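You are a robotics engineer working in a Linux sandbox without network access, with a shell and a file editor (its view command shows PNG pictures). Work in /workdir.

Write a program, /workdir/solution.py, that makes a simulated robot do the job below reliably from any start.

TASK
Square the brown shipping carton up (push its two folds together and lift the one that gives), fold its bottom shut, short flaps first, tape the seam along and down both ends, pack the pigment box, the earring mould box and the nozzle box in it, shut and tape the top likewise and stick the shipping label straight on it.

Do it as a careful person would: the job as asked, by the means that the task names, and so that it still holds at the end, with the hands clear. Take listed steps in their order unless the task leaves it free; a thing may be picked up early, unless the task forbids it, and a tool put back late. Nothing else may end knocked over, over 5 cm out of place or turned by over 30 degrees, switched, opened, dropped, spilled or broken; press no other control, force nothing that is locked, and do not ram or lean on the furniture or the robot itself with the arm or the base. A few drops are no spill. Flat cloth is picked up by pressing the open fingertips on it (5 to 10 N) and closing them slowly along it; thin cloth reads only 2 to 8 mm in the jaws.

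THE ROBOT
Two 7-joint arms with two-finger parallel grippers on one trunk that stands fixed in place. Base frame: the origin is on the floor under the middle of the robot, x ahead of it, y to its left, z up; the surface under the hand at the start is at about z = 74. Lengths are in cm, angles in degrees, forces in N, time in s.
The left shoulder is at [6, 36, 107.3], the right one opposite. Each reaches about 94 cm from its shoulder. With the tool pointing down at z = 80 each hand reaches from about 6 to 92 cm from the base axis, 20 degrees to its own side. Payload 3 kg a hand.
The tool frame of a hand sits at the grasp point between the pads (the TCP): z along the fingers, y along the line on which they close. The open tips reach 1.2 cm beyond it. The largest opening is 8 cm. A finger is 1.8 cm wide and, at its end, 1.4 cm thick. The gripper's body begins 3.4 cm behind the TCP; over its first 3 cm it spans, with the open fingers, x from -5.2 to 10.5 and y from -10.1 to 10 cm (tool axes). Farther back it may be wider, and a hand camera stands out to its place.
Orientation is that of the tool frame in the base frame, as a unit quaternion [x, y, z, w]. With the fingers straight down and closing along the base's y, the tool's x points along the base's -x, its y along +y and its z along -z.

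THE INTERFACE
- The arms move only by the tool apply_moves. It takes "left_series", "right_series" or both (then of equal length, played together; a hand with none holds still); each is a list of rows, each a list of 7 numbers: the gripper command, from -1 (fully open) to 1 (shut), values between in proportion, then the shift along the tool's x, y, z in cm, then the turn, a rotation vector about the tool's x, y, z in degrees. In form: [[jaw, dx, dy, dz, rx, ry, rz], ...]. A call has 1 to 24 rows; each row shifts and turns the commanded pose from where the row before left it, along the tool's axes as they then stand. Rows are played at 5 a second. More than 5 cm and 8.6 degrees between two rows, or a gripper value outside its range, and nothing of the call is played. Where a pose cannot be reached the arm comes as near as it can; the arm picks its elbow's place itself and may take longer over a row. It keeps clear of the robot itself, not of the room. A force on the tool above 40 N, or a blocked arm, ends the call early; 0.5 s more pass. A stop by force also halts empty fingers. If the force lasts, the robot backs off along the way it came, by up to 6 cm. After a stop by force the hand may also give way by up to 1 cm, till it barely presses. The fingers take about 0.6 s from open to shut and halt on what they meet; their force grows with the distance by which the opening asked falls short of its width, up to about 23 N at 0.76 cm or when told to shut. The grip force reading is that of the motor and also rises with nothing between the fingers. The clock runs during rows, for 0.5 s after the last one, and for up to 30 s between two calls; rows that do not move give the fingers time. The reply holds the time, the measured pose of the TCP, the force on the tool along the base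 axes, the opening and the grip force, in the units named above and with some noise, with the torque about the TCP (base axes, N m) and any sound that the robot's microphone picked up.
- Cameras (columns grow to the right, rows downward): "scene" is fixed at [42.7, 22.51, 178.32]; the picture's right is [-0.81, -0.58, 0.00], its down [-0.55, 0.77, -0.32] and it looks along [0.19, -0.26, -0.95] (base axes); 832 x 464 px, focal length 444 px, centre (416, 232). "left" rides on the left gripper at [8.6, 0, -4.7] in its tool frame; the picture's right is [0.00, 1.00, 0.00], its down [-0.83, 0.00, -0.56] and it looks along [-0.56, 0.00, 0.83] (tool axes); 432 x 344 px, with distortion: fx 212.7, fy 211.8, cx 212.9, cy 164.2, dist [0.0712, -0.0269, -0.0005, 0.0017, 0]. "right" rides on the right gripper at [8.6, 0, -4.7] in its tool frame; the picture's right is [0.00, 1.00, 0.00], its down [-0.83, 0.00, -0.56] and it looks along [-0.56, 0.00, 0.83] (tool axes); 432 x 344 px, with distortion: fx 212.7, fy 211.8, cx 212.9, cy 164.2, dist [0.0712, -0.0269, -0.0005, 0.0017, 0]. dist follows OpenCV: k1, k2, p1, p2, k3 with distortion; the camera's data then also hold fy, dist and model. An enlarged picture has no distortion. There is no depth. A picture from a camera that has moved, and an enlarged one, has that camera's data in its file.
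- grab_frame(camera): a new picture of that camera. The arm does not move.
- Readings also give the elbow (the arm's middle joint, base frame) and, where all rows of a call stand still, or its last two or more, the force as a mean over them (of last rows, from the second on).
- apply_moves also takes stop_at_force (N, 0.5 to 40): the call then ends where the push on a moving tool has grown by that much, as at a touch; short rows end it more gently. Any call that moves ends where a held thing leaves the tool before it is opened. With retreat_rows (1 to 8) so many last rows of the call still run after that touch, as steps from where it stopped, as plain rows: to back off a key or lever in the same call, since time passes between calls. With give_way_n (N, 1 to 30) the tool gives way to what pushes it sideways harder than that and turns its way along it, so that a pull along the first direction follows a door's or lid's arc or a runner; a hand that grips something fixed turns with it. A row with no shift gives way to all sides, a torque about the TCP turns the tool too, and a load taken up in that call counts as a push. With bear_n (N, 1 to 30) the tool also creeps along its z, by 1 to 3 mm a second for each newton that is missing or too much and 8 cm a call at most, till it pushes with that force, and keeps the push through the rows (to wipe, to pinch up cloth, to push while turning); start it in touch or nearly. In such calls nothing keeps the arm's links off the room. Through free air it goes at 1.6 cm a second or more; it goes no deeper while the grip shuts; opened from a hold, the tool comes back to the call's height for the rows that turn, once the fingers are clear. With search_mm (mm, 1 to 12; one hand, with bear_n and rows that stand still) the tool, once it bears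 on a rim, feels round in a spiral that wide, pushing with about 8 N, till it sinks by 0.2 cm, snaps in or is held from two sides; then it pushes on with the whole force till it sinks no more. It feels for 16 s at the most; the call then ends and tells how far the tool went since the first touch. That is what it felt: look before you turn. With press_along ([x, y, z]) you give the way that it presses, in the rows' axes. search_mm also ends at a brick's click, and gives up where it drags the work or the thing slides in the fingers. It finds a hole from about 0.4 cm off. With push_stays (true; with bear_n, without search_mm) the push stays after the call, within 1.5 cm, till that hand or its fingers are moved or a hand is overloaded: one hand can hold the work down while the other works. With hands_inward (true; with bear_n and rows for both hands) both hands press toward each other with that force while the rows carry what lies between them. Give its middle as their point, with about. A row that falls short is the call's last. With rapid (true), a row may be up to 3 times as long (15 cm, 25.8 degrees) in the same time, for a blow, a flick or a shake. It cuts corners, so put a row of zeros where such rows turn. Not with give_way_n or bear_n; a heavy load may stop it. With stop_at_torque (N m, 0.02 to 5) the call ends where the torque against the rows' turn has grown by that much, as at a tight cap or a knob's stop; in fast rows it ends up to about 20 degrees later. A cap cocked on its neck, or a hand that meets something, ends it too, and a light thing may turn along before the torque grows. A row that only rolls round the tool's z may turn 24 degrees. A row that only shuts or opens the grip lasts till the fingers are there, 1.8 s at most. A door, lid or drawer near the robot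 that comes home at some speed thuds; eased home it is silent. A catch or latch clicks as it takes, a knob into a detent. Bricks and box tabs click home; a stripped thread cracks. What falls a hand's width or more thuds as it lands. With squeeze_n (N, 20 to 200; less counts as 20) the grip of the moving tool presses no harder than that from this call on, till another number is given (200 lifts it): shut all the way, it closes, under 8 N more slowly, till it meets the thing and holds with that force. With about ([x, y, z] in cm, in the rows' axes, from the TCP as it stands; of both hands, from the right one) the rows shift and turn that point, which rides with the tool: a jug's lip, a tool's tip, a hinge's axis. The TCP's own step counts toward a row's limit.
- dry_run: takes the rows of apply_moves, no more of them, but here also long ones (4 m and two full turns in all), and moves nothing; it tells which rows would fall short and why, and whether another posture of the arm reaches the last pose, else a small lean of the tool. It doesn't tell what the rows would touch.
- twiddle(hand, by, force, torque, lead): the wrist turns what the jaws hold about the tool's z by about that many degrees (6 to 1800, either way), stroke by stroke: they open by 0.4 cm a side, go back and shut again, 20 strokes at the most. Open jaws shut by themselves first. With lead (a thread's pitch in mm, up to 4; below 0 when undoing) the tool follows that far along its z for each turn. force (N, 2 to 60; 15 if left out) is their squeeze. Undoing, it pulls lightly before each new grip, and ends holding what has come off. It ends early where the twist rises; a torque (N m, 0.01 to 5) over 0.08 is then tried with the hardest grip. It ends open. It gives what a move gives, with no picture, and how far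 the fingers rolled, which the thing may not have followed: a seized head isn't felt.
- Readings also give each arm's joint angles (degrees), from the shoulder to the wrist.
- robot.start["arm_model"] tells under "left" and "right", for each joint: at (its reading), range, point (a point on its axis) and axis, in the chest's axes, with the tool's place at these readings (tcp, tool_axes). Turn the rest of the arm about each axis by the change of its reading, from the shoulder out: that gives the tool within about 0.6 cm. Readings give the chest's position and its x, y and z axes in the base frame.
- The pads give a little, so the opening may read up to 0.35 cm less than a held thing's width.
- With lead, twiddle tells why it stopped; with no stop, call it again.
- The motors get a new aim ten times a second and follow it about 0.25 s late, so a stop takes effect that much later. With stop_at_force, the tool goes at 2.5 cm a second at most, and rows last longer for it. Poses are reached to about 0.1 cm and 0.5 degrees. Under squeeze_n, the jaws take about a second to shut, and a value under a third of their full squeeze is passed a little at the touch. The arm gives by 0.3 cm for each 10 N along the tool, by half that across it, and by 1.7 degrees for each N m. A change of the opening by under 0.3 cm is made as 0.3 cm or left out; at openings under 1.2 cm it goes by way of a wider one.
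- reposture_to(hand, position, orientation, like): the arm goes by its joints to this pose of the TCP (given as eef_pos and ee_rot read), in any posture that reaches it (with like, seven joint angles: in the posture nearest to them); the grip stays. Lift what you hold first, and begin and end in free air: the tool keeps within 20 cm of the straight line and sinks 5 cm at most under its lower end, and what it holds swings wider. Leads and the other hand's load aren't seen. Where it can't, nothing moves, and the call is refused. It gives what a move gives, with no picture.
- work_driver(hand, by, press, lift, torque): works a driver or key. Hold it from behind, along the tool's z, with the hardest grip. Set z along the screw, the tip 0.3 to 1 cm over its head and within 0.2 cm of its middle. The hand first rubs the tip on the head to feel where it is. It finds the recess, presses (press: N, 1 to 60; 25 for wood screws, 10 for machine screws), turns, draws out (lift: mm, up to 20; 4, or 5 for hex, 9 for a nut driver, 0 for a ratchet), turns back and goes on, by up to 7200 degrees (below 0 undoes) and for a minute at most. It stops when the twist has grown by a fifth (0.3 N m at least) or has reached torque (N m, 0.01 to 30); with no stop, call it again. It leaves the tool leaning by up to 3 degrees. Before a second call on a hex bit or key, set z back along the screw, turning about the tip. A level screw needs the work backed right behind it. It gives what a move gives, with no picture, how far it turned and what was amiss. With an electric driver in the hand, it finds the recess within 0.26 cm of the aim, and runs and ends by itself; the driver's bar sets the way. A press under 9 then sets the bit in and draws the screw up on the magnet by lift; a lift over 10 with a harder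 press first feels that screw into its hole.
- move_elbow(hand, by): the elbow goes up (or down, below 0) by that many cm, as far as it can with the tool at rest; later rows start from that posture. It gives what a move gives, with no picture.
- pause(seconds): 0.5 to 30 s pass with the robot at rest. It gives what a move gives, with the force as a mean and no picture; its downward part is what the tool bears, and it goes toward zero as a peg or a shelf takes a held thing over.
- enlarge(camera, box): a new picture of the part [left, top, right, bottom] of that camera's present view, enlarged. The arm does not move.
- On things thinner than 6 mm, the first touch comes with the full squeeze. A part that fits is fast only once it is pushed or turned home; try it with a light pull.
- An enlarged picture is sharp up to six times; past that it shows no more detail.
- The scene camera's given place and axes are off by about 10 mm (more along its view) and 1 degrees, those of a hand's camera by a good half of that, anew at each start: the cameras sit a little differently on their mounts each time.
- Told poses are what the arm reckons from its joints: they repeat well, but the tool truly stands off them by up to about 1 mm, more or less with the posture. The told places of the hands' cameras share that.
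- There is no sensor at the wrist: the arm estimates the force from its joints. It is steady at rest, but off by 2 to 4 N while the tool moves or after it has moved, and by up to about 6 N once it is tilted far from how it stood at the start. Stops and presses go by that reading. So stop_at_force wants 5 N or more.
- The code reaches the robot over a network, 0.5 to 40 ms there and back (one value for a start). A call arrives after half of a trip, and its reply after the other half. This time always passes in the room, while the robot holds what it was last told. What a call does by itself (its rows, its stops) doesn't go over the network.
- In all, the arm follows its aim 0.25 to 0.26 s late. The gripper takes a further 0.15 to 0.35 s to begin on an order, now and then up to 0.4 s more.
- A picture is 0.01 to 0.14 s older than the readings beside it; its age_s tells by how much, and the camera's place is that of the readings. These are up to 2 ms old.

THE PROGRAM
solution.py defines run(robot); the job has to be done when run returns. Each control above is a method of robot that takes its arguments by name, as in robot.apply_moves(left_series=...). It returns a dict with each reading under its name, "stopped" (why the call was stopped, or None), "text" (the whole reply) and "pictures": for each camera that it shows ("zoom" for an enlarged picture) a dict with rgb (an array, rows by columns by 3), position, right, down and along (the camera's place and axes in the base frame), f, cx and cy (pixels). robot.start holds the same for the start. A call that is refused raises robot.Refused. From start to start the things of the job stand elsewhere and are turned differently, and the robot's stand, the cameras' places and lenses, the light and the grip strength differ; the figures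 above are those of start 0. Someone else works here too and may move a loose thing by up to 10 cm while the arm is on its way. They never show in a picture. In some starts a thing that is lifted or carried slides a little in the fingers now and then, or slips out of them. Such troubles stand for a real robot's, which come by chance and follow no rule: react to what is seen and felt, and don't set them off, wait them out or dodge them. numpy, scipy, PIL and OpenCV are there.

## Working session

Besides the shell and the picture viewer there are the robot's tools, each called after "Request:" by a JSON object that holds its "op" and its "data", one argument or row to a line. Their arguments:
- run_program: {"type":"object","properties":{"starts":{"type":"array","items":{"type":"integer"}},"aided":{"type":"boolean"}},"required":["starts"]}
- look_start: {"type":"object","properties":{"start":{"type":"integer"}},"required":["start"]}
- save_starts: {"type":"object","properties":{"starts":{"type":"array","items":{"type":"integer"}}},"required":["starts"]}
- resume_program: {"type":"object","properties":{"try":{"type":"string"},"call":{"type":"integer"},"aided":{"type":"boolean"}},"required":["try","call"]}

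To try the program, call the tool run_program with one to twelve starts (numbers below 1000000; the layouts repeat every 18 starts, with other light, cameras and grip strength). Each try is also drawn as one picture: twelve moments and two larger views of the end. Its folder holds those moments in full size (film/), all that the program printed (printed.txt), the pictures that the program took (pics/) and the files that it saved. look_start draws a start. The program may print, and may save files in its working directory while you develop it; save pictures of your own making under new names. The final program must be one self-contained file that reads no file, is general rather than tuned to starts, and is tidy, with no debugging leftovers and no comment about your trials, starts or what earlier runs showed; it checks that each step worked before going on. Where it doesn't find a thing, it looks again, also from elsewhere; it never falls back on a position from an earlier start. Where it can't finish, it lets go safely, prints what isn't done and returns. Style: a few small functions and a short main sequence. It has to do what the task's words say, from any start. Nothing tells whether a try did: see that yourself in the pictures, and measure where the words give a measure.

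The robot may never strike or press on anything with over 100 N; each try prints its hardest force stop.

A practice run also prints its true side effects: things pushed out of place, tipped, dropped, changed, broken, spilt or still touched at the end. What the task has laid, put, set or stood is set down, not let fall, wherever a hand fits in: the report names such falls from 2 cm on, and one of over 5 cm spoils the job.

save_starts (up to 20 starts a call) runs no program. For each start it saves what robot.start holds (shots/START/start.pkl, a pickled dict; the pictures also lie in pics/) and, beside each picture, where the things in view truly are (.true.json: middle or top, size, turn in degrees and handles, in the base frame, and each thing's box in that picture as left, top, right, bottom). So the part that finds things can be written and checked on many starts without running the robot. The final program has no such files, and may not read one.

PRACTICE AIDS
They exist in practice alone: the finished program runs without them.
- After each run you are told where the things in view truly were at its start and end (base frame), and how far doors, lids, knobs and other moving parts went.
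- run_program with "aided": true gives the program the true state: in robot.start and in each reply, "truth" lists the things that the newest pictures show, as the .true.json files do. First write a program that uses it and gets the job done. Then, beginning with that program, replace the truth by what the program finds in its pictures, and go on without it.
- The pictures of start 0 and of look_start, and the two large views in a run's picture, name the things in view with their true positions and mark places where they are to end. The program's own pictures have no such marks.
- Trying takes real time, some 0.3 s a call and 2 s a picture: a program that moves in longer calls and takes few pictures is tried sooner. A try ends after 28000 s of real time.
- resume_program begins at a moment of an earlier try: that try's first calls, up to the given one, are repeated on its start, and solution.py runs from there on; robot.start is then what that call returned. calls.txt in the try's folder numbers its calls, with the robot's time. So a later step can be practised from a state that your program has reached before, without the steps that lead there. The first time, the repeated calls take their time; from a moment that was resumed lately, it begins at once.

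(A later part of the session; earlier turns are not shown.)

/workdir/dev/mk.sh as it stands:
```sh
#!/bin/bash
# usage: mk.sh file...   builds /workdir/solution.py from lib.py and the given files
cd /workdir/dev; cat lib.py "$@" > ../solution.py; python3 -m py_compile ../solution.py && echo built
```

```bash
cd /workdir && cat src/40_bench.py src/50_steps.py
```

```text
class Bench:
    """The arms, the things on the table and the ways to look at them."""

    def __init__(self, robot):
        self.robot, self.arms = robot, Arms(robot)
        self.errors, self.whites = {camera: np.zeros(6) for camera in CAMERAS}, {}
        self.gun = Thing('tape gun', 'red', tape_gun, other_ways=[UPSIDE_DOWN, *ON_EDGE])
        self.carton = Thing('carton', 'card', lying_carton, (58, 0, -90, FLAT))
        self.feeder = Thing('label feeder', 'dark', feeder_top, (60, 25, 0))
        self.boxes = [Thing(name, colour, cuboid(length, width, height), other_ways=[(colour, cuboid(length, height, width))])
                      for name, (colour, (length, width, height)) in BOXES.items()]
        self.waiting_gap = {hand: 8 for hand in HANDS}
        self.first_middle = self.gun_home = self.label_grip = None

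    def obstacles(self, *solids, but=None):
        """A point cloud of these solids and of the small things on the table."""
        things = [thing for thing in (self.gun, self.feeder, *self.boxes) if thing is not but]
        head = [self.gun.at + part @ self.gun.axes for part in (disc(3.7, 0.9, 5.4, 0, 5.6), block((8, -6.4, 0), (15.4, -1, 5.8)))]
        return point_cloud([*head * (but is not self.gun), *solids, *(solid for thing in things for solid in thing.solids())])

    def view(self, camera, thing, arms=HANDS):
        """A new picture in which to look for the thing, without these arms, the gun or the carton before it."""
        reply = self.robot.grab_frame(camera=camera)
        hidden = [] if thing is self.gun else [([self.gun.solids()[1].mean(0)], [6.5])]
        for hand in arms:
            pose, elbow = self.arms.pose(hand), self.arms.readings[hand + '_elbow']
            centres, radii, _ = arm_spheres(hand, pose)
            hidden.append((centres[:-5], radii[:-5]))
            if camera != hand:
                hidden += [(np.linspace(elbow, end, 6), [8] * 6) for end in (centres[-5], SHOULDER[hand])]
        view = View(reply['pictures'][camera], self.errors[camera], self.whites.get(camera), [*map(np.concatenate, zip(*hidden))])
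        self.whites.setdefault(camera, view.white)
        if thing in self.boxes:
            view.hide(self.carton.solids(), TABLE + 4.5)
        return view

    def look(self, thing, *cameras, **limits):
        return locate(thing, [self.view(camera, thing) for camera in cameras], **limits)

    def confirm(self, thing, *cameras):
        """Measure the thing once more from close by, before it is touched."""
        before = thing.place[:3].copy()
        if not self.look(thing, *cameras):
            self.find(thing)
            raise Trouble(f'the {thing.name} was out of sight')
        require(np.all(abs(thing.place[:3] - before) < [1.5, 1.5, 10]), f'the {thing.name} has moved')

    def parked(self, hand):
        return Pose(np.array([32, 52 * SIDE[hand], 108]), leaning(-X), self.waiting_gap[hand])

    def park(self, *hands):
        away = {hand: self.parked(hand) for hand in hands
                if np.linalg.norm(self.arms.pose(hand).at - self.parked(hand).at) > 3}
        if away:
            self.arms.retire(**away)

    def lookout(self, hand, target, turn=0):
        """Go to the steepest view of the target within reach, turned that far from the shoulder's side."""
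        side, cloud = bearing(SHOULDER[hand] - target), self.obstacles()
        options = [viewpoint(target, heading(side + part * turn), distance, slope)
                   for part, distance, slope in ((1, 37, 58), (1, 40, 51), (0.7, 43, 45), (0.5, 48, 38))]
        self.arms.travel(**{hand: choose(options, lambda pose: margin(cloud, **{hand: [pose]}), 2)})

    def find(self, thing, within=55):
        """Search the table for the thing, with one camera after the other."""
        self.park(*HANDS)
        turns = range(-176, 181, 8) if thing is self.gun else range(-88, 89, 8)
        for camera in ('scene', 'right', 'left'):
            if camera in HANDS:
                self.lookout(camera, thing.at, -50 * SIDE[camera])
            found = self.look(thing, camera, within=within, turns=turns)
            self.park(*HANDS)
            if found:
                return
        raise Trouble(f'the {thing.name} is not to be seen')

    def stand_back(self, *hands):
        """Take the hands to where they see the carton from its sides."""
        middle = self.carton.at + 10 * Z
        sides = {hand: unit((46 - middle[0]) * X + 30 * SIDE[hand] * Y) for hand in hands}
        self.arms.retire(**{hand: viewpoint(middle, side, 47, 43)._replace(gap=self.waiting_gap[hand])
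                            for hand, side in sides.items()})

    def watch(self, **flaps):
        """Measure the carton, whose flaps may now stand at these angles; gives the angles seen."""
        expected = self.carton.place.copy()
        expected[[FLAPS[name] for name in flaps]] = list(flaps.values())
        self.stand_back(*HANDS)
        if not self.look(self.carton, *CAMERAS, expected=expected):
            self.carton.place = expected
            self.find(self.carton, 25)
        return [self.carton.place[FLAPS[name]] for name in flaps]


# ------------------------------------------------------------------------ setting the carton up

def survey(bench):
    """Find everything and calibrate the cameras on the flat carton."""
    carton, views = bench.carton, {}
    bench.find(bench.gun)
    bench.find(carton)
    carton.place[FLAPS['skew']] = FLAT
    for hand in HANDS:
        views[hand] = []
        for turn in (-65, -10, 40):
            bench.lookout(hand, carton.at + SHORT / 2 * carton.axes[0], turn * SIDE[hand])
            views[hand].append(bench.view(hand, carton))
        bench.park(hand)
    carton.place = search(carton, views['left'] + views['right'], carton.place, 13, range(-42, 43, 3))
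    bench.errors = mount_errors(carton, {**views, 'scene': [bench.view('scene', carton)]})
    bench.first_middle = carton.at + SHORT / 2 * carton.axes[0]
    for thing in (bench.gun, bench.feeder, *bench.boxes):
        bench.find(thing)
    bench.gun_home = Thing('place of the gun', 'red', tape_gun, bench.gun.place)


def folds(carton, skew, shift, slack=0.0):
    """The left fingertips behind the fold that stays down and the right ones astride the fold that rises."""
    along, ahead, _ = carton.axes
    middle = carton.at + shift * np.clip((skew - 25) / 30, 0, 1) * along
    push = np.interp(skew, [8, 15, 30, 50], [0.7, 0.6, 0.3, 0.25]) - slack
    tilt = np.interp(skew, [15, 25, 52, 62], [6, 3, 3, 13])
    height = np.interp(skew, [15, 25], [0.19, 0.35]) + 1.8 * sin(tilt)

    def wall(level):
        return ((level - CARD) * cos(skew) - CARD) / sin(max(skew, 1))
    by_tip = push + np.interp(skew, [45, 55], [0, 1]) * wall(height)
    by_body = wall(height + 5.9 * cos(tilt) + 4.3 * sin(tilt)) + 5.9 * sin(tilt) - 4.3 * cos(tilt) + 0.1 - slack
    left = middle + (min(by_tip, by_body) - LONG / 2) * along + height * Z
    rise = CARD + SHORT * sin(skew) + np.interp(skew, [15, 40, 62, 78, 100, 130], [0, 0.1, 0.1, -0.2, -0.15, 0.25])
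    right = middle + (LONG / 2 + SHORT * cos(skew) - push) * along + rise * Z
    fork = turned(np.interp(skew, [60, 78], [15, 0]) * ahead) @ leaning(-ahead)
    return touching(left, leaning(-along, tilt), 5.5, TIP_EDGE), touching(right, fork, 3, TIP - 1.5 * Y)


def square_up(bench):
    """Push the folds together, lift the one that gives and bend it past square, so that it stays."""
    arms, carton, cloud = bench.arms, bench.carton, bench.obstacles()
    along, skew = carton.axes[0], carton.place[3] if carton.place[3] > 8 else FLAT

    def room(shift):
        taken = clamp(carton.at + shift * along + 9.5 * Z, along, LONG / 2 + 1.5, TIPPING[0])
        return margin(cloud, **both([taken] + [folds(carton, angle, shift) for angle in (50, 65, 100)]))
    shift = choose((12, 10, 8, 6, 4, 2, 0), room) if skew < 25 else 0
    arms.travel(**{hand: shifted(pose, 9 * Z) for hand, pose in zip(HANDS, folds(carton, skew, shift, 1.9))})
    bench.confirm(carton, *CAMERAS)
    arms.move(2, **both([folds(carton, skew, shift, 1.9)]))
    arms.move(0.5, 1, **both(folds(carton, skew, shift, slack) for slack in (1.7, 0)))
    arms.move(0.4, 1, **both(folds(carton, angle, shift) for angle in (skew, 8, 15) if angle >= skew))
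    arms.move(1.2, 1, **both(folds(carton, angle, shift) for angle in range(20, 101, 5) if angle >= skew))
    arms.move(3, left=[shifted(arms.aim['left'], up * Z - back * along) for back, up in ((4, 5), (7, 18))])
    arms.move(1.2, right=[folds(carton, angle, shift)[1] for angle in range(105, 136, 5)])
    arms.move(right=shifted(arms.aim['right'], -0.25 * Z))
    arms.wait(6)
    arms.move(1.5, right=[shifted(folds(carton, angle, shift)[1], Z * np.interp(angle, [90, 115, 130], [1.1, 0.3, 0.05]))
                          for angle in range(135, 89, -5)])
    carton.place[:2] += shift * along[:2]
    require(abs(bench.watch(skew=89)[0] - 90) < 7, 'the carton is not square')


def clamp(middle, across, half, roll):
    """Both hands' fingertips on opposite walls, rolled about the line between them."""
    way, lean = cos(roll) * np.cross(Z, across) - sin(roll) * Z, 14 * sin(roll)
    return [touching(middle - (half + 0.9 * abs(sin(lean))) * inward, frame(cos(lean) * inward + sin(lean) * way, way), 5.5)
            for inward in (across, -across)]


def handy_turn(middle, across, half):
    """By how much the carton has to be turned before the left wrist can get into the clamp."""
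    bend = left_bend(clamp(middle, across, half, 180)[0])
    return 0 if bend < -26 else -(bend + 38) / 1.5


def swivel(bench, side, half, height, turn):
    """Turn the carton between fingertips on two walls; side is the right one's bearing."""
    arms, carton = bench.arms, bench.carton

    def pair(part, slack, up=0):
        across = heading(carton.place[2] + side + part * turn)
        return [touching(carton.at + (half + slack) * out + (height + up) * Z, leaning(out, 25), 5.5, TIP_EDGE)
                for out in (-across, across)]
    if abs(turn) > 5:
        arms.travel(**dict(zip(HANDS, pair(0, 3, 10))))
        bench.confirm(carton, *CAMERAS)
        arms.move(**both([pair(0, 1.5)]))
        arms.move(0.7, 2, **both(pair(part, -0.15) for part in np.linspace(0, 1, 13)))
        arms.move(2, **both([pair(1, 1.5), pair(1, 3, 10)]))
        carton.place[2] += turn
        bench.watch()


def turn_to(bench, yaw):
    swivel(bench, -90, SHORT / 2 + CARD, rim(bench.carton)[2] - TABLE - 3, yaw - bench.carton.place[2])


def face_each_other(bench, side, half, height, roll):
    """Bring the hands to both sides above the carton, in the posture in which they can roll."""
    swivel(bench, side, half, height, handy_turn(bench.carton.at, heading(bench.carton.place[2] + side), half))
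    across = heading(bench.carton.place[2] + side)
    for hand, pose in zip(HANDS, clamp(bench.carton.at + 32 * Z, across, half + 5, roll)):
        bench.arms.reposture(hand, pose, [*CLAMPING[hand], roll - 240])
    bench.arms.move(**both([clamp(bench.carton.at + 22 * Z, across, half + 3, roll)]))
    bench.confirm(bench.carton, *CAMERAS)


def flip(bench, half, start, end, parts, place):
    """Clamp the carton, lift it, roll it and set it down as this model; start and end are (middle, across, roll)."""
    arms = bench.arms

    def at(part, slack=-0.45, height=None):
        middle, across, roll = (first + part * (last - first) for first, last in zip(start, end))
        middle = middle if height is None else np.array([*middle[:2], TABLE + height])
        return clamp(middle, unit(across), half + slack, roll)
    arms.move(**both([at(0, 1.5)]))
    arms.move(0.6, 2, **both([at(0)]))
    arms.move(2, **both(at(part, height=18) for part in np.linspace(0, 1, 31)))
    bench.carton.parts, bench.carton.place = parts, np.array([*place, bench.carton.place[3], 0, 0, 0, 0])
    arms.move(2, **both([at(1, height=end[0][2] - TABLE + 1.5)]))
    arms.move(0.6, 2, **both([at(1)]))
    arms.move(0.4, **both([at(1, 0.5)]))
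    arms.move(**both([at(1, 2), at(1, 5, 32)]))
    bench.watch()


def spots_near(bench, point):
    """Places on the table where the carton might stand, the nearest to the point first."""
    spots = [bench.first_middle + [dx, dy, 0] for dx in range(-3, 8) for dy in range(-16, 19, 2)]
    return sorted(spots, key=lambda spot: np.linalg.norm(spot[:2] - point[:2]))


def facing(spot):
    """How a carton on this spot has to be turned for the right arm to draw the gun along its seam."""
    arm = (spot - SHOULDER['right'])[:2]
    return min(45, bearing(arm) + 1.3 * max(0, 58 - np.linalg.norm(arm)))


def work_place(bench):
    """Where and how turned the carton is to stand: clear of the other things and handy for both arms."""
    def room(spot):
        far, left = heading(facing(spot)), heading(facing(spot) + 90)
        across = turned(handy_turn(spot, -left, SHORT / 2) * Z) @ -left
        pairs = [clamp(spot + 11.4 * Z, across, SHORT / 2 + 2, 90), clamp(spot + 6.2 * Z, across, SHORT / 2 + 2, 270),
                 spreaders(spot + 17 * Z, heading(min(facing(spot), 18) + 90), 0, 10, 1)]
        return min(cloud.query(spot + 2 * Z)[0] - 13, margin(cloud, **both(pairs)),
                   margin(cloud, left=[touching(spot + 25 * Z - 5 * far, leaning(unit(left - far), 15), 7)]))
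    cloud = bench.obstacles()
    spot = choose(spots_near(bench, [59, -16]), room, 1.5)
    return np.array([*spot[:2], min(facing(spot), 18)])


def stand_on_top_flaps(bench):
    carton, cloud, half, held = bench.carton, bench.obstacles(), LONG / 2 + CARD, np.array([2.14, 0, 12.05])

    def room(spot):
        pairs = (clamp(spot + held, -Y, half + slack, TIPPING[1]) for slack in (0, 2))
        return min(cloud.query(spot + 2 * Z)[0] - 12, margin(cloud, **both(pairs)))
    if carton.parts is lying_carton:
        goal = choose(spots_near(bench, work_place(bench)), room, 2.7)
        face_each_other(bench, 0, half, 10, TIPPING[0])
        middle = carton.at + 9.5 * (Z + cos(carton.place[3]) * carton.axes[0])
        flip(bench, half, (middle, carton.axes[0], TIPPING[0]), (goal + held, -Y, TIPPING[1]), carton_on_flaps, [*goal[:2], 90])


def rim(carton):
    """The middle between the hinges of the upper long flaps."""
    return carton.at + (17.15 if carton.parts is carton_on_flaps else 10.28) * Z


def bring(bench, goal):
    """Take the carton by an upright flap and slide it to the goal (x, y, yaw)."""
    arms, carton = bench.arms, bench.carton
    sides, width, twist = ([-90], SHORT, 180) if carton.parts is carton_on_flaps else ([180, 0], LONG, 270)
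    if np.all(abs(carton.place[:3] - goal) < [1.5, 1.5, 5]):
        return

    def pinch(side, part, gap, up=0.0):
        x, y, yaw = carton.place[:3] + part * (goal - carton.place[:3])
        point = np.array([x, y, rim(carton)[2] + 5.3 + up]) + (width + CARD) / 2 * heading(yaw + side)
        return Pose(point, leaning(heading(yaw + twist)), gap)
    flap = choose(sides, lambda side: min(spare_reach('right', pinch(side, part, 4)) for part in (0, 1)), 4)
    bench.park('left')
    arms.travel(right=pinch(flap, 0, 4, 8))
    bench.confirm(carton, *CAMERAS)
    arms.move(right=pinch(flap, 0, 4))
    arms.grip('right', 0, squeeze_n=20)
    arms.move(1.5, 2, right=[pinch(flap, part, 0, 0.3) for part in np.linspace(0, 1, 12)] + [pinch(flap, 1, 0)])
    arms.grip('right', 4)
    carton.place[:3] = goal
    bench.watch()
    require(np.all(abs(carton.place[:3] - goal) < [2, 2, 8]), 'the carton did not come along')


def bring_to_work_place(bench):
    bring(bench, work_place(bench))


def turn_over(bench):
    carton, half = bench.carton, SHORT / 2 + CARD
    if carton.parts is carton_on_flaps:
        face_each_other(bench, -90, half, 13, 90)
        middle, across = carton.at, -carton.axes[1]
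        flip(bench, half, (middle + 11.4 * Z, across, 90), (middle + 6.2 * Z, across, 270), carton_on_bottom, carton.place[:3])


# ------------------------------------------------------------------------------ folding flaps

def spreaders(top, left, angle, radius=5.2, back=0.0):
    """Both hands' fingertips on the inner faces of the long flaps, opened outward by the angle."""
    return [touching(top + (SHORT / 2 + radius * sin(angle) - back) * out + radius * cos(angle) * Z, leaning(out, 21), 0,
                     TIP + 0.9 * X) for out in (left, -left)]


def spread_long_flaps(bench):
    """Bend the long flaps outward, out of the way of the hands."""
    arms, carton = bench.arms, bench.carton
    arms.travel(**dict(zip(HANDS, spreaders(rim(carton), carton.axes[1], 0, 15, -3))))
    bench.confirm(carton, *CAMERAS)
    top, left = rim(carton), carton.axes[1]
    arms.move(3, **both(spreaders(top, left, 0, radius, 1.5) for radius in (10, 5.2)))
    arms.move(1, **both(spreaders(top, left, angle) for angle in (*range(0, 91, 10), 95)))
    arms.wait(3)
    arms.move(2, **both(spreaders(top, left, angle, back=0.5) for angle in (75, 60, 45, 30, 15)))
    require(max(bench.watch(left=-53, right=-53)) < -35, 'the long flaps did not stay out')


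def fold_short_flap(bench, name):
    """Draw the flap over by its free edge and crease it."""
    arms, carton = bench.arms, bench.carton

    def finger(inward, up):
        ahead = (LONG / 2 - inward) * (1 if name == 'far' else -1)
        return touching(rim(carton) + ahead * carton.axes[0] + (up - CARD) * Z, leaning(carton.axes[1]), 0)

    def on_edge(angle, up):
        return finger(7 * sin(angle) - CARD / 2 * cos(angle) - 0.3,
                      7 * cos(angle) + CARD / 2 * sin(angle) * (1 + sin(angle) ** 2) + up)
    arms.travel(right=on_edge(0, 6))
    bench.confirm(carton, *CAMERAS)
    start = carton.place[FLAPS[name]] if carton.place[FLAPS[name]] < -8 else 0
    angles = [*np.arange(start + 4, 28, 4), 30, 36, 42, 50, 60, 70, 80, 90]
    arms.move(right=on_edge(start, 0.8))
    arms.move(0.4, 1, right=on_edge(start, -0.15))
    arms.move(1.3, right=[on_edge(angle, np.interp(angle, [10, 60], [-0.2, 0])) for angle in angles] + [finger(6.3, -1.8)])
    arms.wait(5)
    arms.move(2, right=[on_edge(90, 0.3), on_edge(75, 0.5), on_edge(60, 1)])
    arms.rise('right')
    across = finger(4.5, 1).at + np.outer(range(-5, 6), carton.axes[1])
    require(np.nanmean(bench.view('right', carton).shows('card', across)) > 0.85, f'the {name} short flap sprang back')
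    carton.place[FLAPS[name]] = 64
    bench.watch()


def fold_long_flaps(bench):
    """Push the long flaps over the short ones, which the left hand holds down at first, and crease them."""
    arms, carton = bench.arms, bench.carton
    first = {hand: carton.place[FLAPS[hand]] - 7 for hand in HANDS}

    def pusher(hand, angle, off):
        out = SIDE[hand] * carton.axes[1]
        axes, normal = leaning(turned(-20 * (hand == 'left') * Z) @ out, 35), cos(angle) * out + sin(angle) * Z
        point = rim(carton) + SHORT / 2 * out + 4.3 * (cos(angle) * Z - sin(angle) * out)
        return touching(point + (CARD + off + abs(normal @ axes) @ [0.9, 1.2, 0]) * normal, axes, 0)

    def way_in(hand):
        near, out = pusher(hand, first[hand], 1.5), 4 * SIDE[hand] * carton.axes[1]
        return [shifted(near, out + 14 * Z), shifted(near, out), near]

    def push(hand):
        angles = [*np.arange(first[hand], 90, 10), 90]
        arms.move(1.4, **{hand: [pusher(hand, angle, np.interp(angle, [60, 90], [-0.2, -0.6])) for angle in angles]})

    def holder(up):
        return touching(rim(carton) + up * Z + 4.5 * carton.axes[1], leaning(carton.axes[1], 22), 8)
    arms.travel(left=holder(12), right=way_in('right')[0])
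    bench.confirm(carton, *CAMERAS)
    arms.move(right=way_in('right')[1:])
    if carton.place[FLAPS['left']] < 10:
        arms.move(left=holder(5))
        arms.move(0.8, 2, left=holder(-0.8))
    push('right')
    arms.move(left=[holder(12), *way_in('left')])
    push('left')
    arms.wait(8)
    arms.move(2, **{hand: [pusher(hand, angle, 0.5) for angle in (80, 60, 40)] + [pusher(hand, 40, 8)] for hand in HANDS})
    carton.place[[FLAPS['far'], FLAPS['near']]] = 75
    require(min(bench.watch(left=50, right=50)) > 42, 'the long flaps sprang back')
```

```bash
cd /workdir && cat src/60_tape.py src/90_main.py
```

```text
# ------------------------------------------------------------------------------------ taping

def gun_grip(slip=np.zeros(6)):
    """The gun's pose in the tool frame, once it has slipped by this shift and turn."""
    axes = leaning(-X, 17.6).T @ turned(slip[3:])
    return Pose(axes @ (slip[:3] - HANDLE), axes, 0)


def holding(grip, point, place, axes):
    """The hand's pose that brings this point of the gun to the place, with the gun along these axes."""
    tool = axes @ grip.axes.T
    return Pose(place - axes @ point - tool @ grip.at, tool, 0)


def roller_at(carton, grip, ahead, up, tilt):
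    """The roller over the seam, measured from the middle of the top, with the gun's nose tilted from straight down."""
    far, left, _ = carton.axes
    nose = sin(tilt) * far - cos(tilt) * Z
    place = rim(carton) + ahead * far + (CARD / 2 + up) * Z
    return holding(grip, ROLLER, place, np.column_stack([nose, np.cross(nose, left), -left]))


def over_gun(gun, grip, up):
    return holding(grip, np.zeros(3), gun.at + up * Z, gun.axes.T)


def off_home(bench):
    return np.linalg.norm(bench.gun.solids()[0] - bench.gun_home.solids()[0], axis=1).max()


def tip_gun_over(bench, cloud):
    """Push a gun that stands on its edge onto its side; a level push would only slide it."""
    gun = bench.gun
    foot = gun.solids()[1].mean(0) * (X + Y) + TABLE * Z
    way = choose([gun.axes[1], -gun.axes[1]], lambda side: cloud.query(foot + 9 * side + 3 * Z)[0], 7)
    axes = leaning(-way, 25) if way[1] > 0 else leaning(way, -25)
    path = [touching(foot + ahead * way + up * Z, axes, 0) for ahead, up in ((-7, 6), (0, 11.3), (3, 11))]
    bench.arms.travel(right=path[0])
    bench.arms.move(1, 4, right=path[1:])


def turn_gun_up(bench, cloud):
    """Lift the gun by the end of its handle, spin it the right side up and lay it down nose first."""
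    arms, gun = bench.arms, bench.gun

    def by_end(lying, height, spin=0):
        end = lying.solids()[0][:8].mean(0) * (X + Y) + 2.3 * lying.axes[0]
        return Pose(end + (TABLE + height) * Z, leaning(-lying.axes[0]) @ turned(spin * Z), 0)

    def hanging(lying, nose, tilt, spin=0, up=0):
        at = by_end(lying, 28.8 * cos(tilt) + 3.2 * sin(tilt) + up).at + (nose - 30 * sin(tilt)) * lying.axes[0]
        return Pose(at, leaning(-lying.axes[0], 28) @ turned(spin * Z), 0)
    arms.travel(right=above('right', by_end(gun, 0), 16)._replace(gap=5))
    bench.confirm(gun, 'right')
    grasp = choose([by_end(gun, height) for height in (2.3, 3.2, 3.9)], lambda pose: margin(cloud, right=[pose]), 0.3)
    arms.move(1.5, 1, right=grasp._replace(gap=5))
    require(arms.grip('right', 0, squeeze_n=200) > 1.2, 'the gun is not in the fingers')
    goal = bench.gun_home if np.linalg.norm(gun.at - bench.gun_home.at) < 20 else gun
    nose = choose(range(26, 7, -2), lambda ahead: spare_reach('right', hanging(goal, ahead, 0)))
    spin = 180 * (gun.parts is not tape_gun)
    arms.move(1.5, right=[drawn_in('right', pose) for pose in (hanging(gun, 10, 0, 0, 7), hanging(goal, nose, 0, spin, 7))])
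    arms.move(1.5, 1, right=[*(hanging(goal, nose, tilt, spin) for tilt in (0, 20, 35, 50, 65)), by_end(goal, 3.8, spin)])
    arms.grip('right', 5)


def find_gun(bench):
    """Find the gun, and see to it that it lies the right side up with room for the hand."""
    gun, cloud = bench.gun, bench.obstacles(*bench.carton.solids(), but=bench.gun)
    for _ in range(TRIES):
        bench.find(gun, 42)
        here, at_home = (margin(cloud, right=[over_gun(lying, gun_grip(), 0)]) for lying in (gun, bench.gun_home))
        if (gun.colour, gun.parts) in ON_EDGE:
            tip_gun_over(bench, cloud)
        elif gun.parts is not tape_gun or here < min(at_home, 0) - 0.5:
            turn_gun_up(bench, cloud)
        else:
            return
    raise Trouble('the gun does not come to lie right')


def take_gun(bench):
    arms, gun = bench.arms, bench.gun
    find_gun(bench)
    arms.reposture('right', raised('right', over_gun(gun, gun_grip(), 14)), TAPING)
    arms.travel(right=over_gun(gun, gun_grip(), 14)._replace(gap=4.5))
    bench.confirm(gun, 'right')
    if off_home(bench) < 1.5:
        bench.gun_home.place = gun.place.copy()
    arms.move(right=over_gun(gun, gun_grip(), 3)._replace(gap=4.5))
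    arms.move(1, 1, right=over_gun(gun, gun_grip(), 0)._replace(gap=4.5))
    require(arms.grip('right', 0, squeeze_n=200) > 1.2, 'the gun is not in the fingers')


def lay_gun_down(bench, grip):
    arms, gun = bench.arms, bench.gun
    gun.place = bench.gun_home.place.copy()
    arms.move(2, right=shifted(arms.aim['right'], 8 * Z))
    bench.park('left')
    arms.move(right=[over_gun(gun, grip, 32), over_gun(gun, grip, 2)])
    arms.move(0.5, 2, right=over_gun(gun, grip, 0))
    arms.grip('right', 4.5)


def measure_grip(bench):
    """How the gun really sits in the right hand, from two views of its handle."""
    hand, views = bench.arms.pose('right'), []

    def beside(turn):
        return viewpoint(hand.at + 2 * Z, heading(bench.carton.place[2] + turn), 29, 18)
    first = choose(range(75, 116, 5), lambda turn: spare_reach('left', beside(turn)))
    for turn in (first, first + 40):
        bench.arms.move(hold=2, left=beside(turn))
        views.append(bench.view('left', bench.gun, ['left']))

    def shapes(slip, view):
        grip = gun_grip(slip)
        return [view.project(hand.at + (grip.at + gun_handle(-4.05) @ grip.axes.T) @ hand.axes.T)]
    slip, quality = fit(views, 'red', shapes, np.zeros(6), [1, 0.02, 0.15, 0.1, 0.5, 0.1])
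    require(quality > 0.5, 'the gun is not seen in the hand')
    return gun_grip(slip)


def lay_tape(bench, grip):
    """Roll the tape up the far wall, along the seam and down the near wall, and tear it off.

    The arm and the fingers give where the roller presses, so their readings tell where the card really is.
    """
    arms, carton = bench.arms, bench.carton

    def top(ahead, aside, up):
        return rim(carton) + np.array([ahead, aside, CARD / 2 + up]) @ carton.axes

    def roll(step, *stations):
        arms.move(step, 2, right=[roller_at(carton, grip, *station) for station in stations])
        hand = arms.pose('right')
        return carton.axes @ (hand.at + hand.axes @ (grip.at + grip.axes @ ROLLER) - top(0, 0, 0))

    def on_seam(aside, up):
        return touching(top(-5.2, aside, up), leaning(heading(carton.place[2] + 135), 15), 7.2)

    def on_edge(aside, up):
        return touching(top(0, aside, up), leaning(carton.axes[1], 30), 5.2, TIP + 0.9 * X)
    arms.move(left=on_seam(12, 14))
    bench.confirm(carton, 'left', 'scene')
    roll(3, (13.5, -3.8, 10))
    arms.settle('right')
    arms.move(left=[on_seam(3, 8.5), on_seam(0, 6.5)])
    arms.move(0.7, 2, left=on_seam(0, -0.7))
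    carton.place[4:] = 90
    require(bench.look(carton, 'left', 'scene', within=2, turns=(-4, 0, 4)), 'the seam is out of sight')
    arms.sounds.clear()
    carton.place[:2] += (roll(0.5, (13.5, -3.8, 10), (10.7, -3.8, 10))[0] - 11.4) * carton.axes[0, :2]
    roll(0.5, (10.7, -3.8, 10), (10.7, -1, 10))
    require('rip' in arms.sounds, 'the tape did not take')
    height = roll(0.5, *[(10.2 + 0.5 * cos(angle), sin(angle) - 0.2, 10) for angle in (0, 30, 60, 90)], (6, 0.8, 10))[2]
    grip = shifted(grip, (height - 1.2) * grip.axes[:, 0])
    arms.move(1, left=shifted(arms.aim['left'], 1.7 * Z))
    arms.move(left=[shifted(on_seam(8, 6), -3 * carton.axes[0]), on_edge(14, 6), on_edge(6.5, 3)])
    arms.move(0.7, 2, left=on_edge(6.5, -0.8))
    roll(1, *[(-9.7, 0.8, tilt) for tilt in range(10, 55, 4)])
    height = roll(0.3, (-10.5, 0.9, 54), (-11.6, 0.7, 54), (-12.3, 0, 54), (-12.4, -1.5, 54))[2]
    require(height < -1.2, 'the roller is caught on the rim')
    heard, gap = len(arms.sounds), arms.pose('right').gap
    for wall in np.arange(-11, -9.4, 0.25):
        roll(0.3, (wall, -1.5, 54))
        if arms.pose('right').gap > gap + 0.045:
            break
    roll(0.4, (wall, -3, 54))
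    require('snap' not in arms.sounds, 'the tape tore too soon')
    for tilt in range(54, 29, -4):
        if arms.sounds[-1] != 'snap':
            roll(0.4, (wall, -4.6, tilt))
    require('snap' in arms.sounds, 'the tape did not tear off')
    roll(1.5, (-13.5, -4.6, 38), (-16, 0, 30))
    require('rip' in arms.sounds[heard:], 'no tape ran down the near wall')


def tape_seam(bench):
    arms, carton, grip = bench.arms, bench.carton, gun_grip()
    turn_to(bench, facing(carton.at))
    take_gun(bench)
    try:
        arms.rise('right')
        arms.move(3, right=roller_at(carton, grip, 14, 8, 10))
        for joints in np.linspace(arms.readings['right_joint angles'], TAPING, 4)[1:]:
            arms.reposture('right', roller_at(carton, grip, 14, 8, 10), joints.tolist())
        grip = measure_grip(bench)
        lay_tape(bench, grip)
    finally:
        with contextlib.suppress(Trouble):
            require(arms.pose('right').gap > 1.2, 'the gun has dropped')
            lay_gun_down(bench, grip)
    require(min(bench.watch(left=89, right=89, far=89, near=89)[:2]) > 65, 'the tape does not hold the flaps')


def put_gun_back(bench):
    find_gun(bench)
    if off_home(bench) > 3.5:
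        take_gun(bench)
        lay_gun_down(bench, gun_grip())
        find_gun(bench)
    require(off_home(bench) <= 3.5, 'the gun is not in its place')


# ----------------------------------------------------------------------------------- the job

def put_down(arms):
    """Lower what a hand holds until it rests on something, and open the fingers."""
    for hand, pose in arms.aim.items():
        if pose.gap == 0 and arms.pose(hand).gap > 1.2:
            with contextlib.suppress(Trouble):
                arms.move(1, stop_at_force=8, **{hand: shifted(pose, (TABLE + 2 - pose.at[2]) * Z)})
            arms.grip(hand, arms.pose(hand).gap + 1.5)


def back_off(arms):
    arms.move(1, **{hand: shifted(pose, -2 * pose.axes[:, 2]) for hand, pose in arms.aim.items()})


def let_go(bench):
    bench.arms.settle(*HANDS)
    for action, arguments in ((put_down, [bench.arms]), (back_off, [bench.arms]), (bench.park, HANDS)):
        try:
            action(*arguments)
        except Exception as trouble:
            print('While letting go:', trouble)


def attempt(bench, title, step, *arguments):
    for number in range(TRIES):
        try:
            if number and step is not survey:
                bench.watch()
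            step(bench, *arguments)
            return True
        except Exception as trouble:
            print(f'Trying to {title}: {trouble}')
            let_go(bench)
    return False


def shutting(end):
    return [(f'open the long {end} flaps out', spread_long_flaps)] * (end == 'bottom') + [
        (f'fold the far {end} flap', fold_short_flap, 'far'), (f'fold the near {end} flap', fold_short_flap, 'near'),
        (f'fold the long {end} flaps', fold_long_flaps), (f'tape the {end}', tape_seam),
        ('put the tape gun back', put_gun_back)]


STEPS = [('find the things', survey), ('square the carton up', square_up), ('stand it up', stand_on_top_flaps),
         ('turn it lengthwise', bring_to_work_place), *shutting('bottom'), ('turn it over', turn_over),
         ('open the long top flaps out', spread_long_flaps), ('pack the pigment box', pack, 'pigment box', -1, 0.8),
         ('pack the earring mould box', pack, 'earring mould box', 1, 0.8), ('pack the nozzle box', pack, 'nozzle box', -1, 4.3),
         ('bring the carton back', bring_to_work_place), *shutting('top'),
         ('take the label', take_label), ('stick the label on', stick_label), ('see it sit straight', check_label)]


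def run(robot):
    bench = Bench(robot)
    undone = list(itertools.dropwhile(lambda step: attempt(bench, *step), STEPS))
    bench.waiting_gap['left'] = 8
    let_go(bench)
    print('Not done: ' + ', '.join(step[0] for step in undone) if undone else 'Done.')
```

```bash
cd /workdir && cat src/70_pack.py
```

```text
# ---------------------------------------------------------------------- packing and labelling

def grasps(box):
    """Ways (hand, pose) to take the box by the top of its sides, the upright ones first, with the fingers off the table."""
    _, width, height = np.ptp(box.parts()[0], axis=0)
    for lean, hand, side in itertools.product((0, 8, 14, 20, 30), HANDS[::-1], (box.axes[0], -box.axes[0])):
        axes = turned(lean * unit(np.cross(Z, SHOULDER[hand] - box.at))) @ leaning(side)
        tips = height - 0.65 - width / 2 * abs(axes[2, 1])
        if tips - (width / 2 + 2.4) * abs(axes[2, 1]) > 0.35:
            yield hand, touching(box.at + tips * Z, axes, width + 2)


def drags(box):
    """Ways (hand, pose) to put the fingertips on top of a box that is too far off to be gripped."""
    for hand in HANDS:
        axes = leaning(heading(bearing(box.at - SHOULDER[hand])), -35)
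        yield hand, touching(box.at + (box.parts()[0][:, 2].max() - 0.3) * Z, axes, 1, TIP_EDGE)


def plan_reach(bench, box, ways, spots=()):
    """Where the carton should stand (here or on one of the spots) for a hand to get at the box, and the best way."""
    carton, things, options = bench.carton, bench.obstacles(), []
    for spot in sorted([carton.at, *spots], key=lambda spot: np.linalg.norm(spot - carton.at)):
        place = np.r_[spot[:2], min(carton.place[2], bearing(spot - SHOULDER['right']) + 12), carton.place[3:]]
        cloud = bench.obstacles(*carton.solids(place), but=box)
        free = things.query(np.linspace(carton.at, spot, 5)[1:] + 2 * Z)[0].min() - 12 if any(spot - carton.at) else np.inf
        for hand, pose in ways(box):
            reach = min(spare_reach(arm, Pose(spot + ahead * carton.axes[0] + 15 * Z, leaning(X), 4))
                        for arm, ahead in ((hand, 5), ('right', -11))) - 1
            room = margin(cloud, **{hand: [pose, *(above(hand, pose, up) for up in (4, 8, 16))]})
            options.append((min(free, reach, room, (attitude(hand, pose)[1] - 25) / 5), place[:3], hand, pose))
    return choose(options, lambda option: option[0], 0.7)[1:]


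def reach_for(bench, box, ways):
    """Move the carton aside if need be and bring a hand to the box in one of these ways; gives the way taken."""
    arms = bench.arms
    spots = [bench.first_middle + [dx, dy, 0] for dx in (-3, 1) for dy in range(-20, 21, 5)]
    bring(bench, plan_reach(bench, box, ways, spots)[0])
    hand, planned = plan_reach(bench, box, ways)[1:]
    bench.park(*set(HANDS) - {hand})
    arms.travel(**{hand: above(hand, planned, 11)})
    bench.confirm(box, hand)
    pose = min((pose for _, pose in ways(box)), key=lambda pose: np.linalg.norm(pose.axes - planned.axes))
    arms.move(**{hand: [above(hand, pose, 8), shifted(pose, 2 * Z)]})
    arms.move(0.7, 1, **{hand: pose})
    return hand, pose


def take_box(bench, box):
    """Grip the box; gives the hand, and how far the box hangs below its TCP."""
    bench.look(box, 'scene')
    if max(itertools.starmap(spare_reach, grasps(box))) < 0.3:
        hand, pose = reach_for(bench, box, drags)
        pull = 5.5 * heading(bearing(SHOULDER[hand] - box.at))
        bench.arms.move(0.7, **{hand: [shifted(pose, pull), shifted(pose, pull + 2 * Z)]})
        box.place[:2] += pull[:2]
        bench.find(box)
    hand, grasp = reach_for(bench, box, grasps)
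    require(bench.arms.grip(hand, 0, squeeze_n=20) > 2, f'the {box.name} is not in the fingers')
    return hand, np.max((box.solids()[0] - grasp.at) @ grasp.axes[:, 2])


def lower_into(bench, hand, end, height):
    """Set the held box down at one end of the carton, with the TCP at that height or as low as the hand gets."""
    arms, carton = bench.arms, bench.carton

    def inside(ahead, up, gap=0):
        return Pose(carton.at + end * ahead * carton.axes[0] + up * Z, leaning(-end * carton.axes[0]), gap)
    arms.travel(**{hand: inside(2.5, 30)})
    bench.look(carton, *CAMERAS)
    width = arms.pose(hand).gap
    require(width > 2, 'the box has slipped out')
    arms.move(3, **{hand: [inside(2.5, 26), inside(2.5, 11)]})
    arms.move(0.7, 2, **{hand: [inside(4.7, 9.5), inside(4.7, max(DEEPEST, height))]})
    arms.grip(hand, width + 1.2)
    arms.move(2, 1, **{hand: [inside(2.5, up, width + 1.2) for up in (10, 24)]})


def seen_inside(bench, box, camera):
    floor = bench.carton.at + np.mgrid[-9:10, -6:7, 4:5].T @ bench.carton.axes
    return np.nansum(bench.view(camera, box).shows(box.colour, floor)) > 8


def pack(bench, name, end, floor):
    """Put the box at the near (-1) or far (1) end of the carton, on something that high."""
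    box = next(box for box in bench.boxes if box.name == name)
    bench.park(*HANDS)
    if not seen_inside(bench, box, 'scene'):
        hand, hang = take_box(bench, box)
        lower_into(bench, hand, end, floor + hang)
        require(seen_inside(bench, box, hand), f'the {name} is not seen in the carton')
    bench.watch(far=0, near=0)
    bench.boxes.remove(box)


def label_hand(tip, toward, pitch, gap, swing, roll=0):
    """The jaws on both faces of a label that points that way and down, with the wrist swung aside."""
    axes = frame(cos(pitch) * toward - sin(pitch) * Z, np.cross(Z, toward))
    return touching(tip - 0.6 * abs(sin(swing)) * axes[:, 2], axes @ turned(swing * Y) @ turned(roll * Z), gap)


def bend_left_wrist(arms, poses):
    """Go to one of these poses in free air with the wrist bent sideways, so that the tool can lie flat."""
    for pose in poses:
        with contextlib.suppress(arms.robot.Refused):
            return arms.reposture('left', pose, [15, 10, 15, 120, -65 * np.sign(left_bend(pose)), 50, -20])
    raise Trouble('the left wrist does not get into place')


def label_spot(carton, way, ahead, up):
    """A point over the left flap, from the middle of the label, which is laid away from the robot (1) or toward it."""
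    return rim(carton) + np.array([way * (ahead - 2.5), 3.5, CARD / 2 + up]) @ carton.axes


def push_out(bench):
    """Push the shut carton away from the robot if the arms would be cramped in labelling it."""
    arms, carton = bench.arms, bench.carton
    by = 54 - np.linalg.norm((carton.at - SHOULDER['right'])[:2])

    def behind(ahead, up):
        return touching(rim(carton) + (ahead - LONG / 2 - CARD) * carton.axes[0] + up * Z, leaning(carton.axes[0]), 8, TIP + 0.9 * X)
    if by > 5:
        arms.travel(left=behind(-2, 10))
        bench.confirm(carton, *CAMERAS)
        arms.move(1.5, left=[behind(-2, -2.5), behind(by, -2.5), behind(by - 2, 3)])
        carton.place[:2] += by * carton.axes[0, :2]
        bench.watch()


def take_label(bench):
    """Pinch the end that overhangs the feeder and peel the label off, in a grip in which it can be laid, too."""
    arms, carton, cloud = bench.arms, bench.carton, bench.obstacles(but=bench.feeder)
    push_out(bench)
    bench.find(bench.feeder)
    label = Thing('label', 'white', cuboid(*LABEL, 7.55, 7.45), bench.feeder.place - 4 * bench.feeder.axes[0])

    def at(ahead, up, gap, *grip):
        return label_hand(label.at + (ahead - 3.4) * label.axes[0] + (7.5 + up) * Z, label.axes[0], 50, gap, *grip)

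    def room(option):
        way, swing = option
        taking, laying = at(0, 0, 3, swing), label_hand(label_spot(carton, way, -3, 2), way * carton.axes[0], 50, 0, swing)
        distance = np.linalg.norm(wrist_of(taking) - SHOULDER['left'])
        return min(distance - 32, (abs(left_bend(taking)) - 35) / 5, margin(cloud, left=[taking, laying]) - 1)
    way, swing = choose([(1, 0), (1, -15), (1, 15), (1, -30), (1, 30), (-1, 55)], room)
    grip = swing, 0 if left_bend(at(0, 0, 3, swing)) > 0 else 180
    turn_to(bench, min(carton.place[2], 18, 25 - way * swing))
    bench.park(*HANDS)
    bend_left_wrist(arms, [at(ahead, up, 3.2, *grip) for ahead in (10, 15, 5) for up in (25, 20)])
    arms.move(hold=1, left=at(1, 12, 3.2, *grip))
    require(bench.look(label, 'left', within=3), 'the label is not seen on the feeder')
    arms.move(2, left=[at(-2, 4, 3.2, *grip), at(-2, 0.4, 3.2, *grip)])
    arms.move(0.6, 2, left=[at(0.3, 0.2, 3.2, *grip), at(0.6, 1.2, 2, *grip)])
    arms.grip('left', 0, squeeze_n=200)
    arms.move(0.5, left=[at(0.3, 3, 0, *grip), at(1, 6, 0, *grip), at(3, 14, 0, *grip)])
    arms.move(left=at(4, 18, 0, *grip))
    arms.reposture('left', bench.parked('left')._replace(gap=0), UPRIGHT)
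    require(not bench.look(label, 'scene', within=1), 'the label stayed on the feeder')
    bench.label_grip, bench.waiting_gap['left'] = (way, grip), 0


def presser(carton, way, ahead, up, back=0):
    """A fingertip of the right hand over the label."""
    axes = leaning(heading(carton.place[2] - 90 + 55 * way), 28)
    return touching(label_spot(carton, way, ahead, up), axes, 8, TIP + [0.9, 4.7 * way, back])


def lay_label(bench):
    """Lay the label along the left flap; the right hand holds it down while the left lets go."""
    arms, carton, (way, grip) = bench.arms, bench.carton, bench.label_grip

    def giver(ahead, up, pitch, gap=0):
        return label_hand(label_spot(carton, way, ahead, up), way * carton.axes[0], pitch, gap, *grip)
    bench.watch()
    arms.move(right=viewpoint(rim(carton), -carton.axes[1], 45, 40))
    bend_left_wrist(arms, [giver(-1.6, 22, pitch) for pitch in (35, 50, 42, 58)])
    arms.move(hold=1, left=giver(-1.6, 8, 35))
    bench.confirm(carton, 'right', 'scene')
    arms.move(0.6, 2, left=[giver(-1.6, 5.7, 35), giver(-2.4, 4.2, 40), giver(-2.9, 2.7, 45), giver(-3.2, 1.7, 50)])
    arms.move(right=[shifted(presser(carton, way, 4, 0, back), -aside * carton.axes[1]) for back, aside in ((12, 10), (6, 0), (2, 0))])
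    arms.move(0.5, 2, right=presser(carton, way, 4, -0.6))
    arms.grip('left', 1.3)
    bench.waiting_gap['left'] = 8
    arms.move(0.5, left=[giver(-5, 2.1, 50, 1.3), giver(-8, 4.2, 50, 1.3)])
    arms.move(left=[shifted(giver(-8, up, 50, 1.3), aside * carton.axes[1]) for aside, up in ((14, 7), (20, 16))])


def stick_label(bench):
    """Lay the label, unless it lies already, and dab it down from end to end."""
    arms, carton, (way, _) = bench.arms, bench.carton, bench.label_grip
    if bench.waiting_gap['left']:
        arms.travel(right=presser(carton, way, 4, 5))
    else:
        lay_label(bench)
    arms.move(0.6, right=[presser(carton, way, ahead, up) for ahead in np.linspace(4, -4, 7) for up in (0.8, -0.5, -0.5, 0.8)])


def check_label(bench):
    carton, (way, _) = bench.carton, bench.label_grip
    bench.watch()
    label = Thing('label', 'white', cuboid(*LABEL, 10.55, 10.45), [*label_spot(carton, way, 0, 0)[:2], carton.place[2]])
    require(bench.look(label, *CAMERAS, within=4), 'the label is not seen on the carton')
    require(abs(label.place[2] - carton.place[2]) < 6, 'the label is not straight')
```

```bash
cd /workdir && ls runs | tail -20 && cat dev/hook.py && cat dev/from.sh dev/xrun.sh src/mk.sh dev/y4.py
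```

```text
101_start1
101_start10
101_start17
101_start3
101_start6
101_start7
102_start1
103_start1
104_start11
104_start12
104_start13
104_start6
104_start8
104_start9
105_start12
106_start11
106_start14
106_start15
106_start16
106_start9


# ---- dev hooks
import pickle, os, time, traceback
np.set_printoptions(precision=2, suppress=True, linewidth=220)
DEV = dict(truth={}, n=0, calls=0, stop=None, first=0, state=None, tries=2)
_print = print
def log(*a): _print(*a, file=open('log.txt', 'a'))
def print(*a): _print(*a); log(*a)
class Spy:
    def __init__(self, r): self._r = r; DEV['calls'] = (DEV['state'] or {}).get('call', 0); self.start = r.start; self.Refused = r.Refused
    def __getattr__(self, name):
        f = getattr(self._r, name)
        def call(**k):
            r = f(**k); DEV['calls'] += 1
            for t in r.get('truth', []): DEV['truth'][t['name'].replace('brown shipping ', '')] = t
            if name in ('apply_moves', 'reposture_to'):
                import inspect
                where = [f'{x.function}:{x.lineno}' for x in inspect.stack(0)[1:6] if x.function not in ('play', 'move', '<genexpr>', 'call', 'roll')][0]
                F = ' '.join(f"{h[0]}{np.round(r[h + '_ft_force']).astype(int)}" for h in HANDS if np.linalg.norm(r[h + '_ft_force']) > 4.5)
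                odd = [l[:230] for l in r['text'].split('\n') if 'heard' in l or 'reach' in l or 'stopped' in l.lower() or 'held back' in l]
                big = max(np.linalg.norm(r[h + '_ft_force']) for h in HANDS) > 27
                if 'lay_tape' in where or 'gun' in where or 'measure' in where or 'tape_seam' in where: F = F if big else ''
                if F or odd and odd != ['heard: rip'] and odd != ['heard: rip, rip']: log('   .', DEV['calls'], where, F, *odd)
                _print(DEV['calls'], where, *[' '.join('%d' % x for x in r[h + '_joint angles']) + ' |' for h in HANDS], file=open('joints.txt', 'a'))
                if DEV.get('grip') is not None and 'lay_tape' in where:
                    p = Rotation.from_quat(r['right_ee_rot']).as_matrix(); g = DEV['grip']; c = DEV['bench'].carton; w = np.array(r['right_eef_pos']) + p @ (g.at + g.axes @ ROLLER) - rim(c) - .18 * Z
                    log('     roller', DEV['calls'], c.axes @ w, 'F', np.round(c.axes @ r['right_ft_force'], 1), 'T%.2f' % (c.axes[1] @ r['right_wrist_torque']), 'g%.2f' % r['right_finger_gap'], *re.findall('heard: (.*)', r['text']))
            return r
        return call
def overlay(view, solids):
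    im = np.clip(view.rgb * 150, 0, 255).astype(np.uint8); im[~view.known] //= 2
    d = [view.project(s) for s in solids]; w, n = outline(d)
    for p in w @ np.vstack(d):
        if abs(p).max() < 5000: cv2.circle(im, tuple(np.int32(np.round(p))), 0, (0, 0, 255), -1)
    if im.shape[1] > 500:
        c = np.clip(np.vstack(d).mean(0), [216, 172], [616, 292]).astype(int); im = im[c[1] - 172:c[1] + 172, c[0] - 216:c[0] + 216]
    return im[..., ::-1]
_fit = fit
def fit(views, colour, shapes, start, spread):
    v, q = _fit(views, colour, shapes, start, spread); DEV.setdefault('q', []).append(q); return v, q
def true_place(thing):
    T = DEV['truth']
    if thing.name == 'carton':
        c = T.get('carton')
        if not c: return None
        if thing.parts is lying_carton: return np.array([*c['centre'][:2], c['yaw']])
        n = heading(c['yaw'] + 90); p = np.array(c['centre'])
        return min((np.array([*(p + sg * 7.18 * n)[:2], c['yaw']]) for sg in (1, -1)), key=lambda a: np.linalg.norm(a[:2] - thing.place[:2]))
    t = T.get({'tape gun': 'red tape gun', 'label': 'shipping label'}.get(thing.name, thing.name))
    return t and np.array([*t['centre'][:2], t['yaw']])
_locate = locate
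def locate(thing, views, **k):
    DEV['q'] = []; ok = _locate(thing, views, **k); DEV['n'] += 1; t = true_place(thing)
    e = '' if t is None else np.r_[thing.place[:2] - t[:2], (thing.place[2] - t[2] + 45) % 90 - 45]
    ang = ' '.join(f"{''.join(w[0] for w in n.split()[1:]).upper()}={x['now']:.0f}" for n, x in sorted(DEV['truth'].items()) if 'now' in x and n.startswith('carton') and abs(x['now']) > 3 and abs(x['now'] - 90) > 2.5) if thing.name == 'carton' else ''
    log('  L%d' % DEV['n'], thing.name[:7], 'q%.2f' % max(DEV['q']), np.round(thing.place).astype(int), 'err', e, ang)
    cv2.imwrite('L%03d.jpg' % DEV['n'], np.hstack([overlay(v, thing.solids()) for v in views]))
    return ok
_measure_grip = measure_grip
def measure_grip(bench):
    views = []; old = bench.view
    bench.view = lambda *a: views.append(old(*a)) or views[-1]
    try: g = _measure_grip(bench)
    finally: del bench.view
    p = bench.arms.pose('right'); DEV['n'] += 1
    cv2.imwrite('L%03d.jpg' % DEV['n'], np.hstack([overlay(v, [p.at + (g.at + x @ g.axes.T) @ p.axes.T for x in [gun_handle(-4.05)]]) for v in views]))
    t = DEV['truth'].get('red tape gun'); tr = ''
    if t and 'handles' in t:
        cen = p.axes.T @ (np.array(t['centre']) - p.at); d = cen - p.axes.T @ (np.array(t['handles'][0]) - p.at); a = unit(d * [1, 0, 1]); tr = cen + 14.15 * a - 5.05 * Y
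    log('  L%d grip q%.2f roller' % (DEV['n'], DEV['q'][-1]), g.at + g.axes @ ROLLER, 'true', tr); DEV['grip'] = g
    return g
_seen = seen_inside
def seen_inside(bench, box, camera):
    ns = np.nansum; got = []
    np.nansum = lambda a: got.append(ns(a)) or got[-1]
    try: r = _seen(bench, box, camera)
    finally: np.nansum = ns
    log('  inside', box.name[:7], camera, '%.1f' % got[-1]); return r
_shows = View.shows
def shows(self, colour, points):
    r = _shows(self, colour, points)
    if colour == 'card': log('  flap' if np.nanmean(r) < .97 else '     roller flap', np.round(r, 1))
    return r
View.shows = shows
def dump(bench):
    return dict(label=bench.label_grip, whites={k: v.tolist() for k, v in bench.whites.items()}, errors={k: np.round(v, 3).tolist() for k, v in bench.errors.items()}, first=np.round(bench.first_middle, 2).tolist(), model=bench.carton.parts.__name__, home=None if bench.gun_home is None else bench.gun_home.place.tolist(),
                places={t.name: np.round(t.place, 2).tolist() for t in (bench.carton, bench.gun, bench.feeder, *bench.boxes)})
def load(bench, st):
    bench.errors = {k: np.array(v) for k, v in st['errors'].items()}; bench.first_middle = np.array(st['first']); bench.carton.parts = globals()[st['model']]
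    bench.label_grip = st.get('label'); bench.waiting_gap['left'] = 0 if bench.label_grip else 8; bench.whites = {k: np.array(v) for k, v in st.get('whites', {}).items()}
    bench.gun_home = Thing('', 'red', tape_gun, st.get('home') or st['places']['tape gun'])
    bench.boxes = [b for b in bench.boxes if b.name in st['places']]
    for t in (bench.carton, bench.gun, bench.feeder, *bench.boxes): t.place = np.array(st['places'][t.name])
def run(robot):
    import json
    bench = Bench(Spy(robot))
    DEV['bench'] = bench
    if DEV['state']: load(bench, DEV['state'])
    for i, (title, step, *args) in list(enumerate(STEPS))[DEV['first']:DEV['stop']]:
        log('==', i, title, 'call', DEV['calls'], 't %.0f' % bench.arms.readings['time_s'])
        if i: json.dump(dict(dump(bench), call=DEV['calls']), open('state%02d.json' % i, 'w'))
        if not attempt(bench, title, step, *args): print('FAILED', title); break
    else:
        json.dump(dict(dump(bench), call=DEV['calls']), open('state%02d.json' % (i + 1), 'w')); print('FINISHED', DEV['calls'])
    if DEV['stop'] is None: let_go(bench)
#!/bin/bash
# from.sh RUN STEP [extra python]: dev build that resumes at that step
f=$(ls -d /workdir/runs/$1* | head -1)/state$(printf %02d $2).json
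/workdir/src/mk.sh "TRIES=4; DEV.update(first=$2, state=$(sed s/null/None/g $f)); $3"; echo "resume $(basename $(dirname $f)) call $(python3 -c "import json;print(json.load(open('$f'))['call'])")"
#!/bin/bash
# xrun.sh RUN STEP file.py : dev build whose run() loads that state and calls experiment(bench)
f=$(ls -d /workdir/runs/$1* | head -1)/state$(printf %02d $2).json
/workdir/src/mk.sh "TRIES=4; DEV.update(first=$2, state=$(sed s/null/None/g $f))
$(cat $3)
def run(robot):
    bench = DEV['bench'] = Bench(Spy(robot)); load(bench, DEV['state']); experiment(bench)"
#!/bin/bash
# mk.sh            : final build
# mk.sh 'python'   : dev build with hooks and that line appended
cd /workdir/src; cat [0-9]*.py > ../solution.py
if [ $# -gt 0 ]; then cat ../dev/hook.py >> ../solution.py; echo "$1" >> ../solution.py; fi
python3 -m py_compile ../solution.py && wc -l ../solution.py; python3 -m pyflakes ../solution.py 2>/dev/null | grep -v "unused\|redefinition" | head
def experiment(bench):
    arms, gun = bench.arms, bench.gun
    for roll, up, back in ((85, 12.5, 4), (-85, 12.5, 4)):
        take_gun(bench); arms.rise('right'); nose = gun.axes[0]
        def edge(roll, up): return holding(gun_grip(), HANDLE, gun.at - 4 * nose + up * Z, turned(roll * nose) @ gun.axes.T)
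        with contextlib.suppress(Exception): arms.move(right=[edge(0, 25), edge(roll / 2, 20), edge(roll, up)], hold=2)
        arms.grip('right', 8); bench.park('right')
        print('put back', roll, attempt(bench, 'put back', put_gun_back), DEV['calls'])
```

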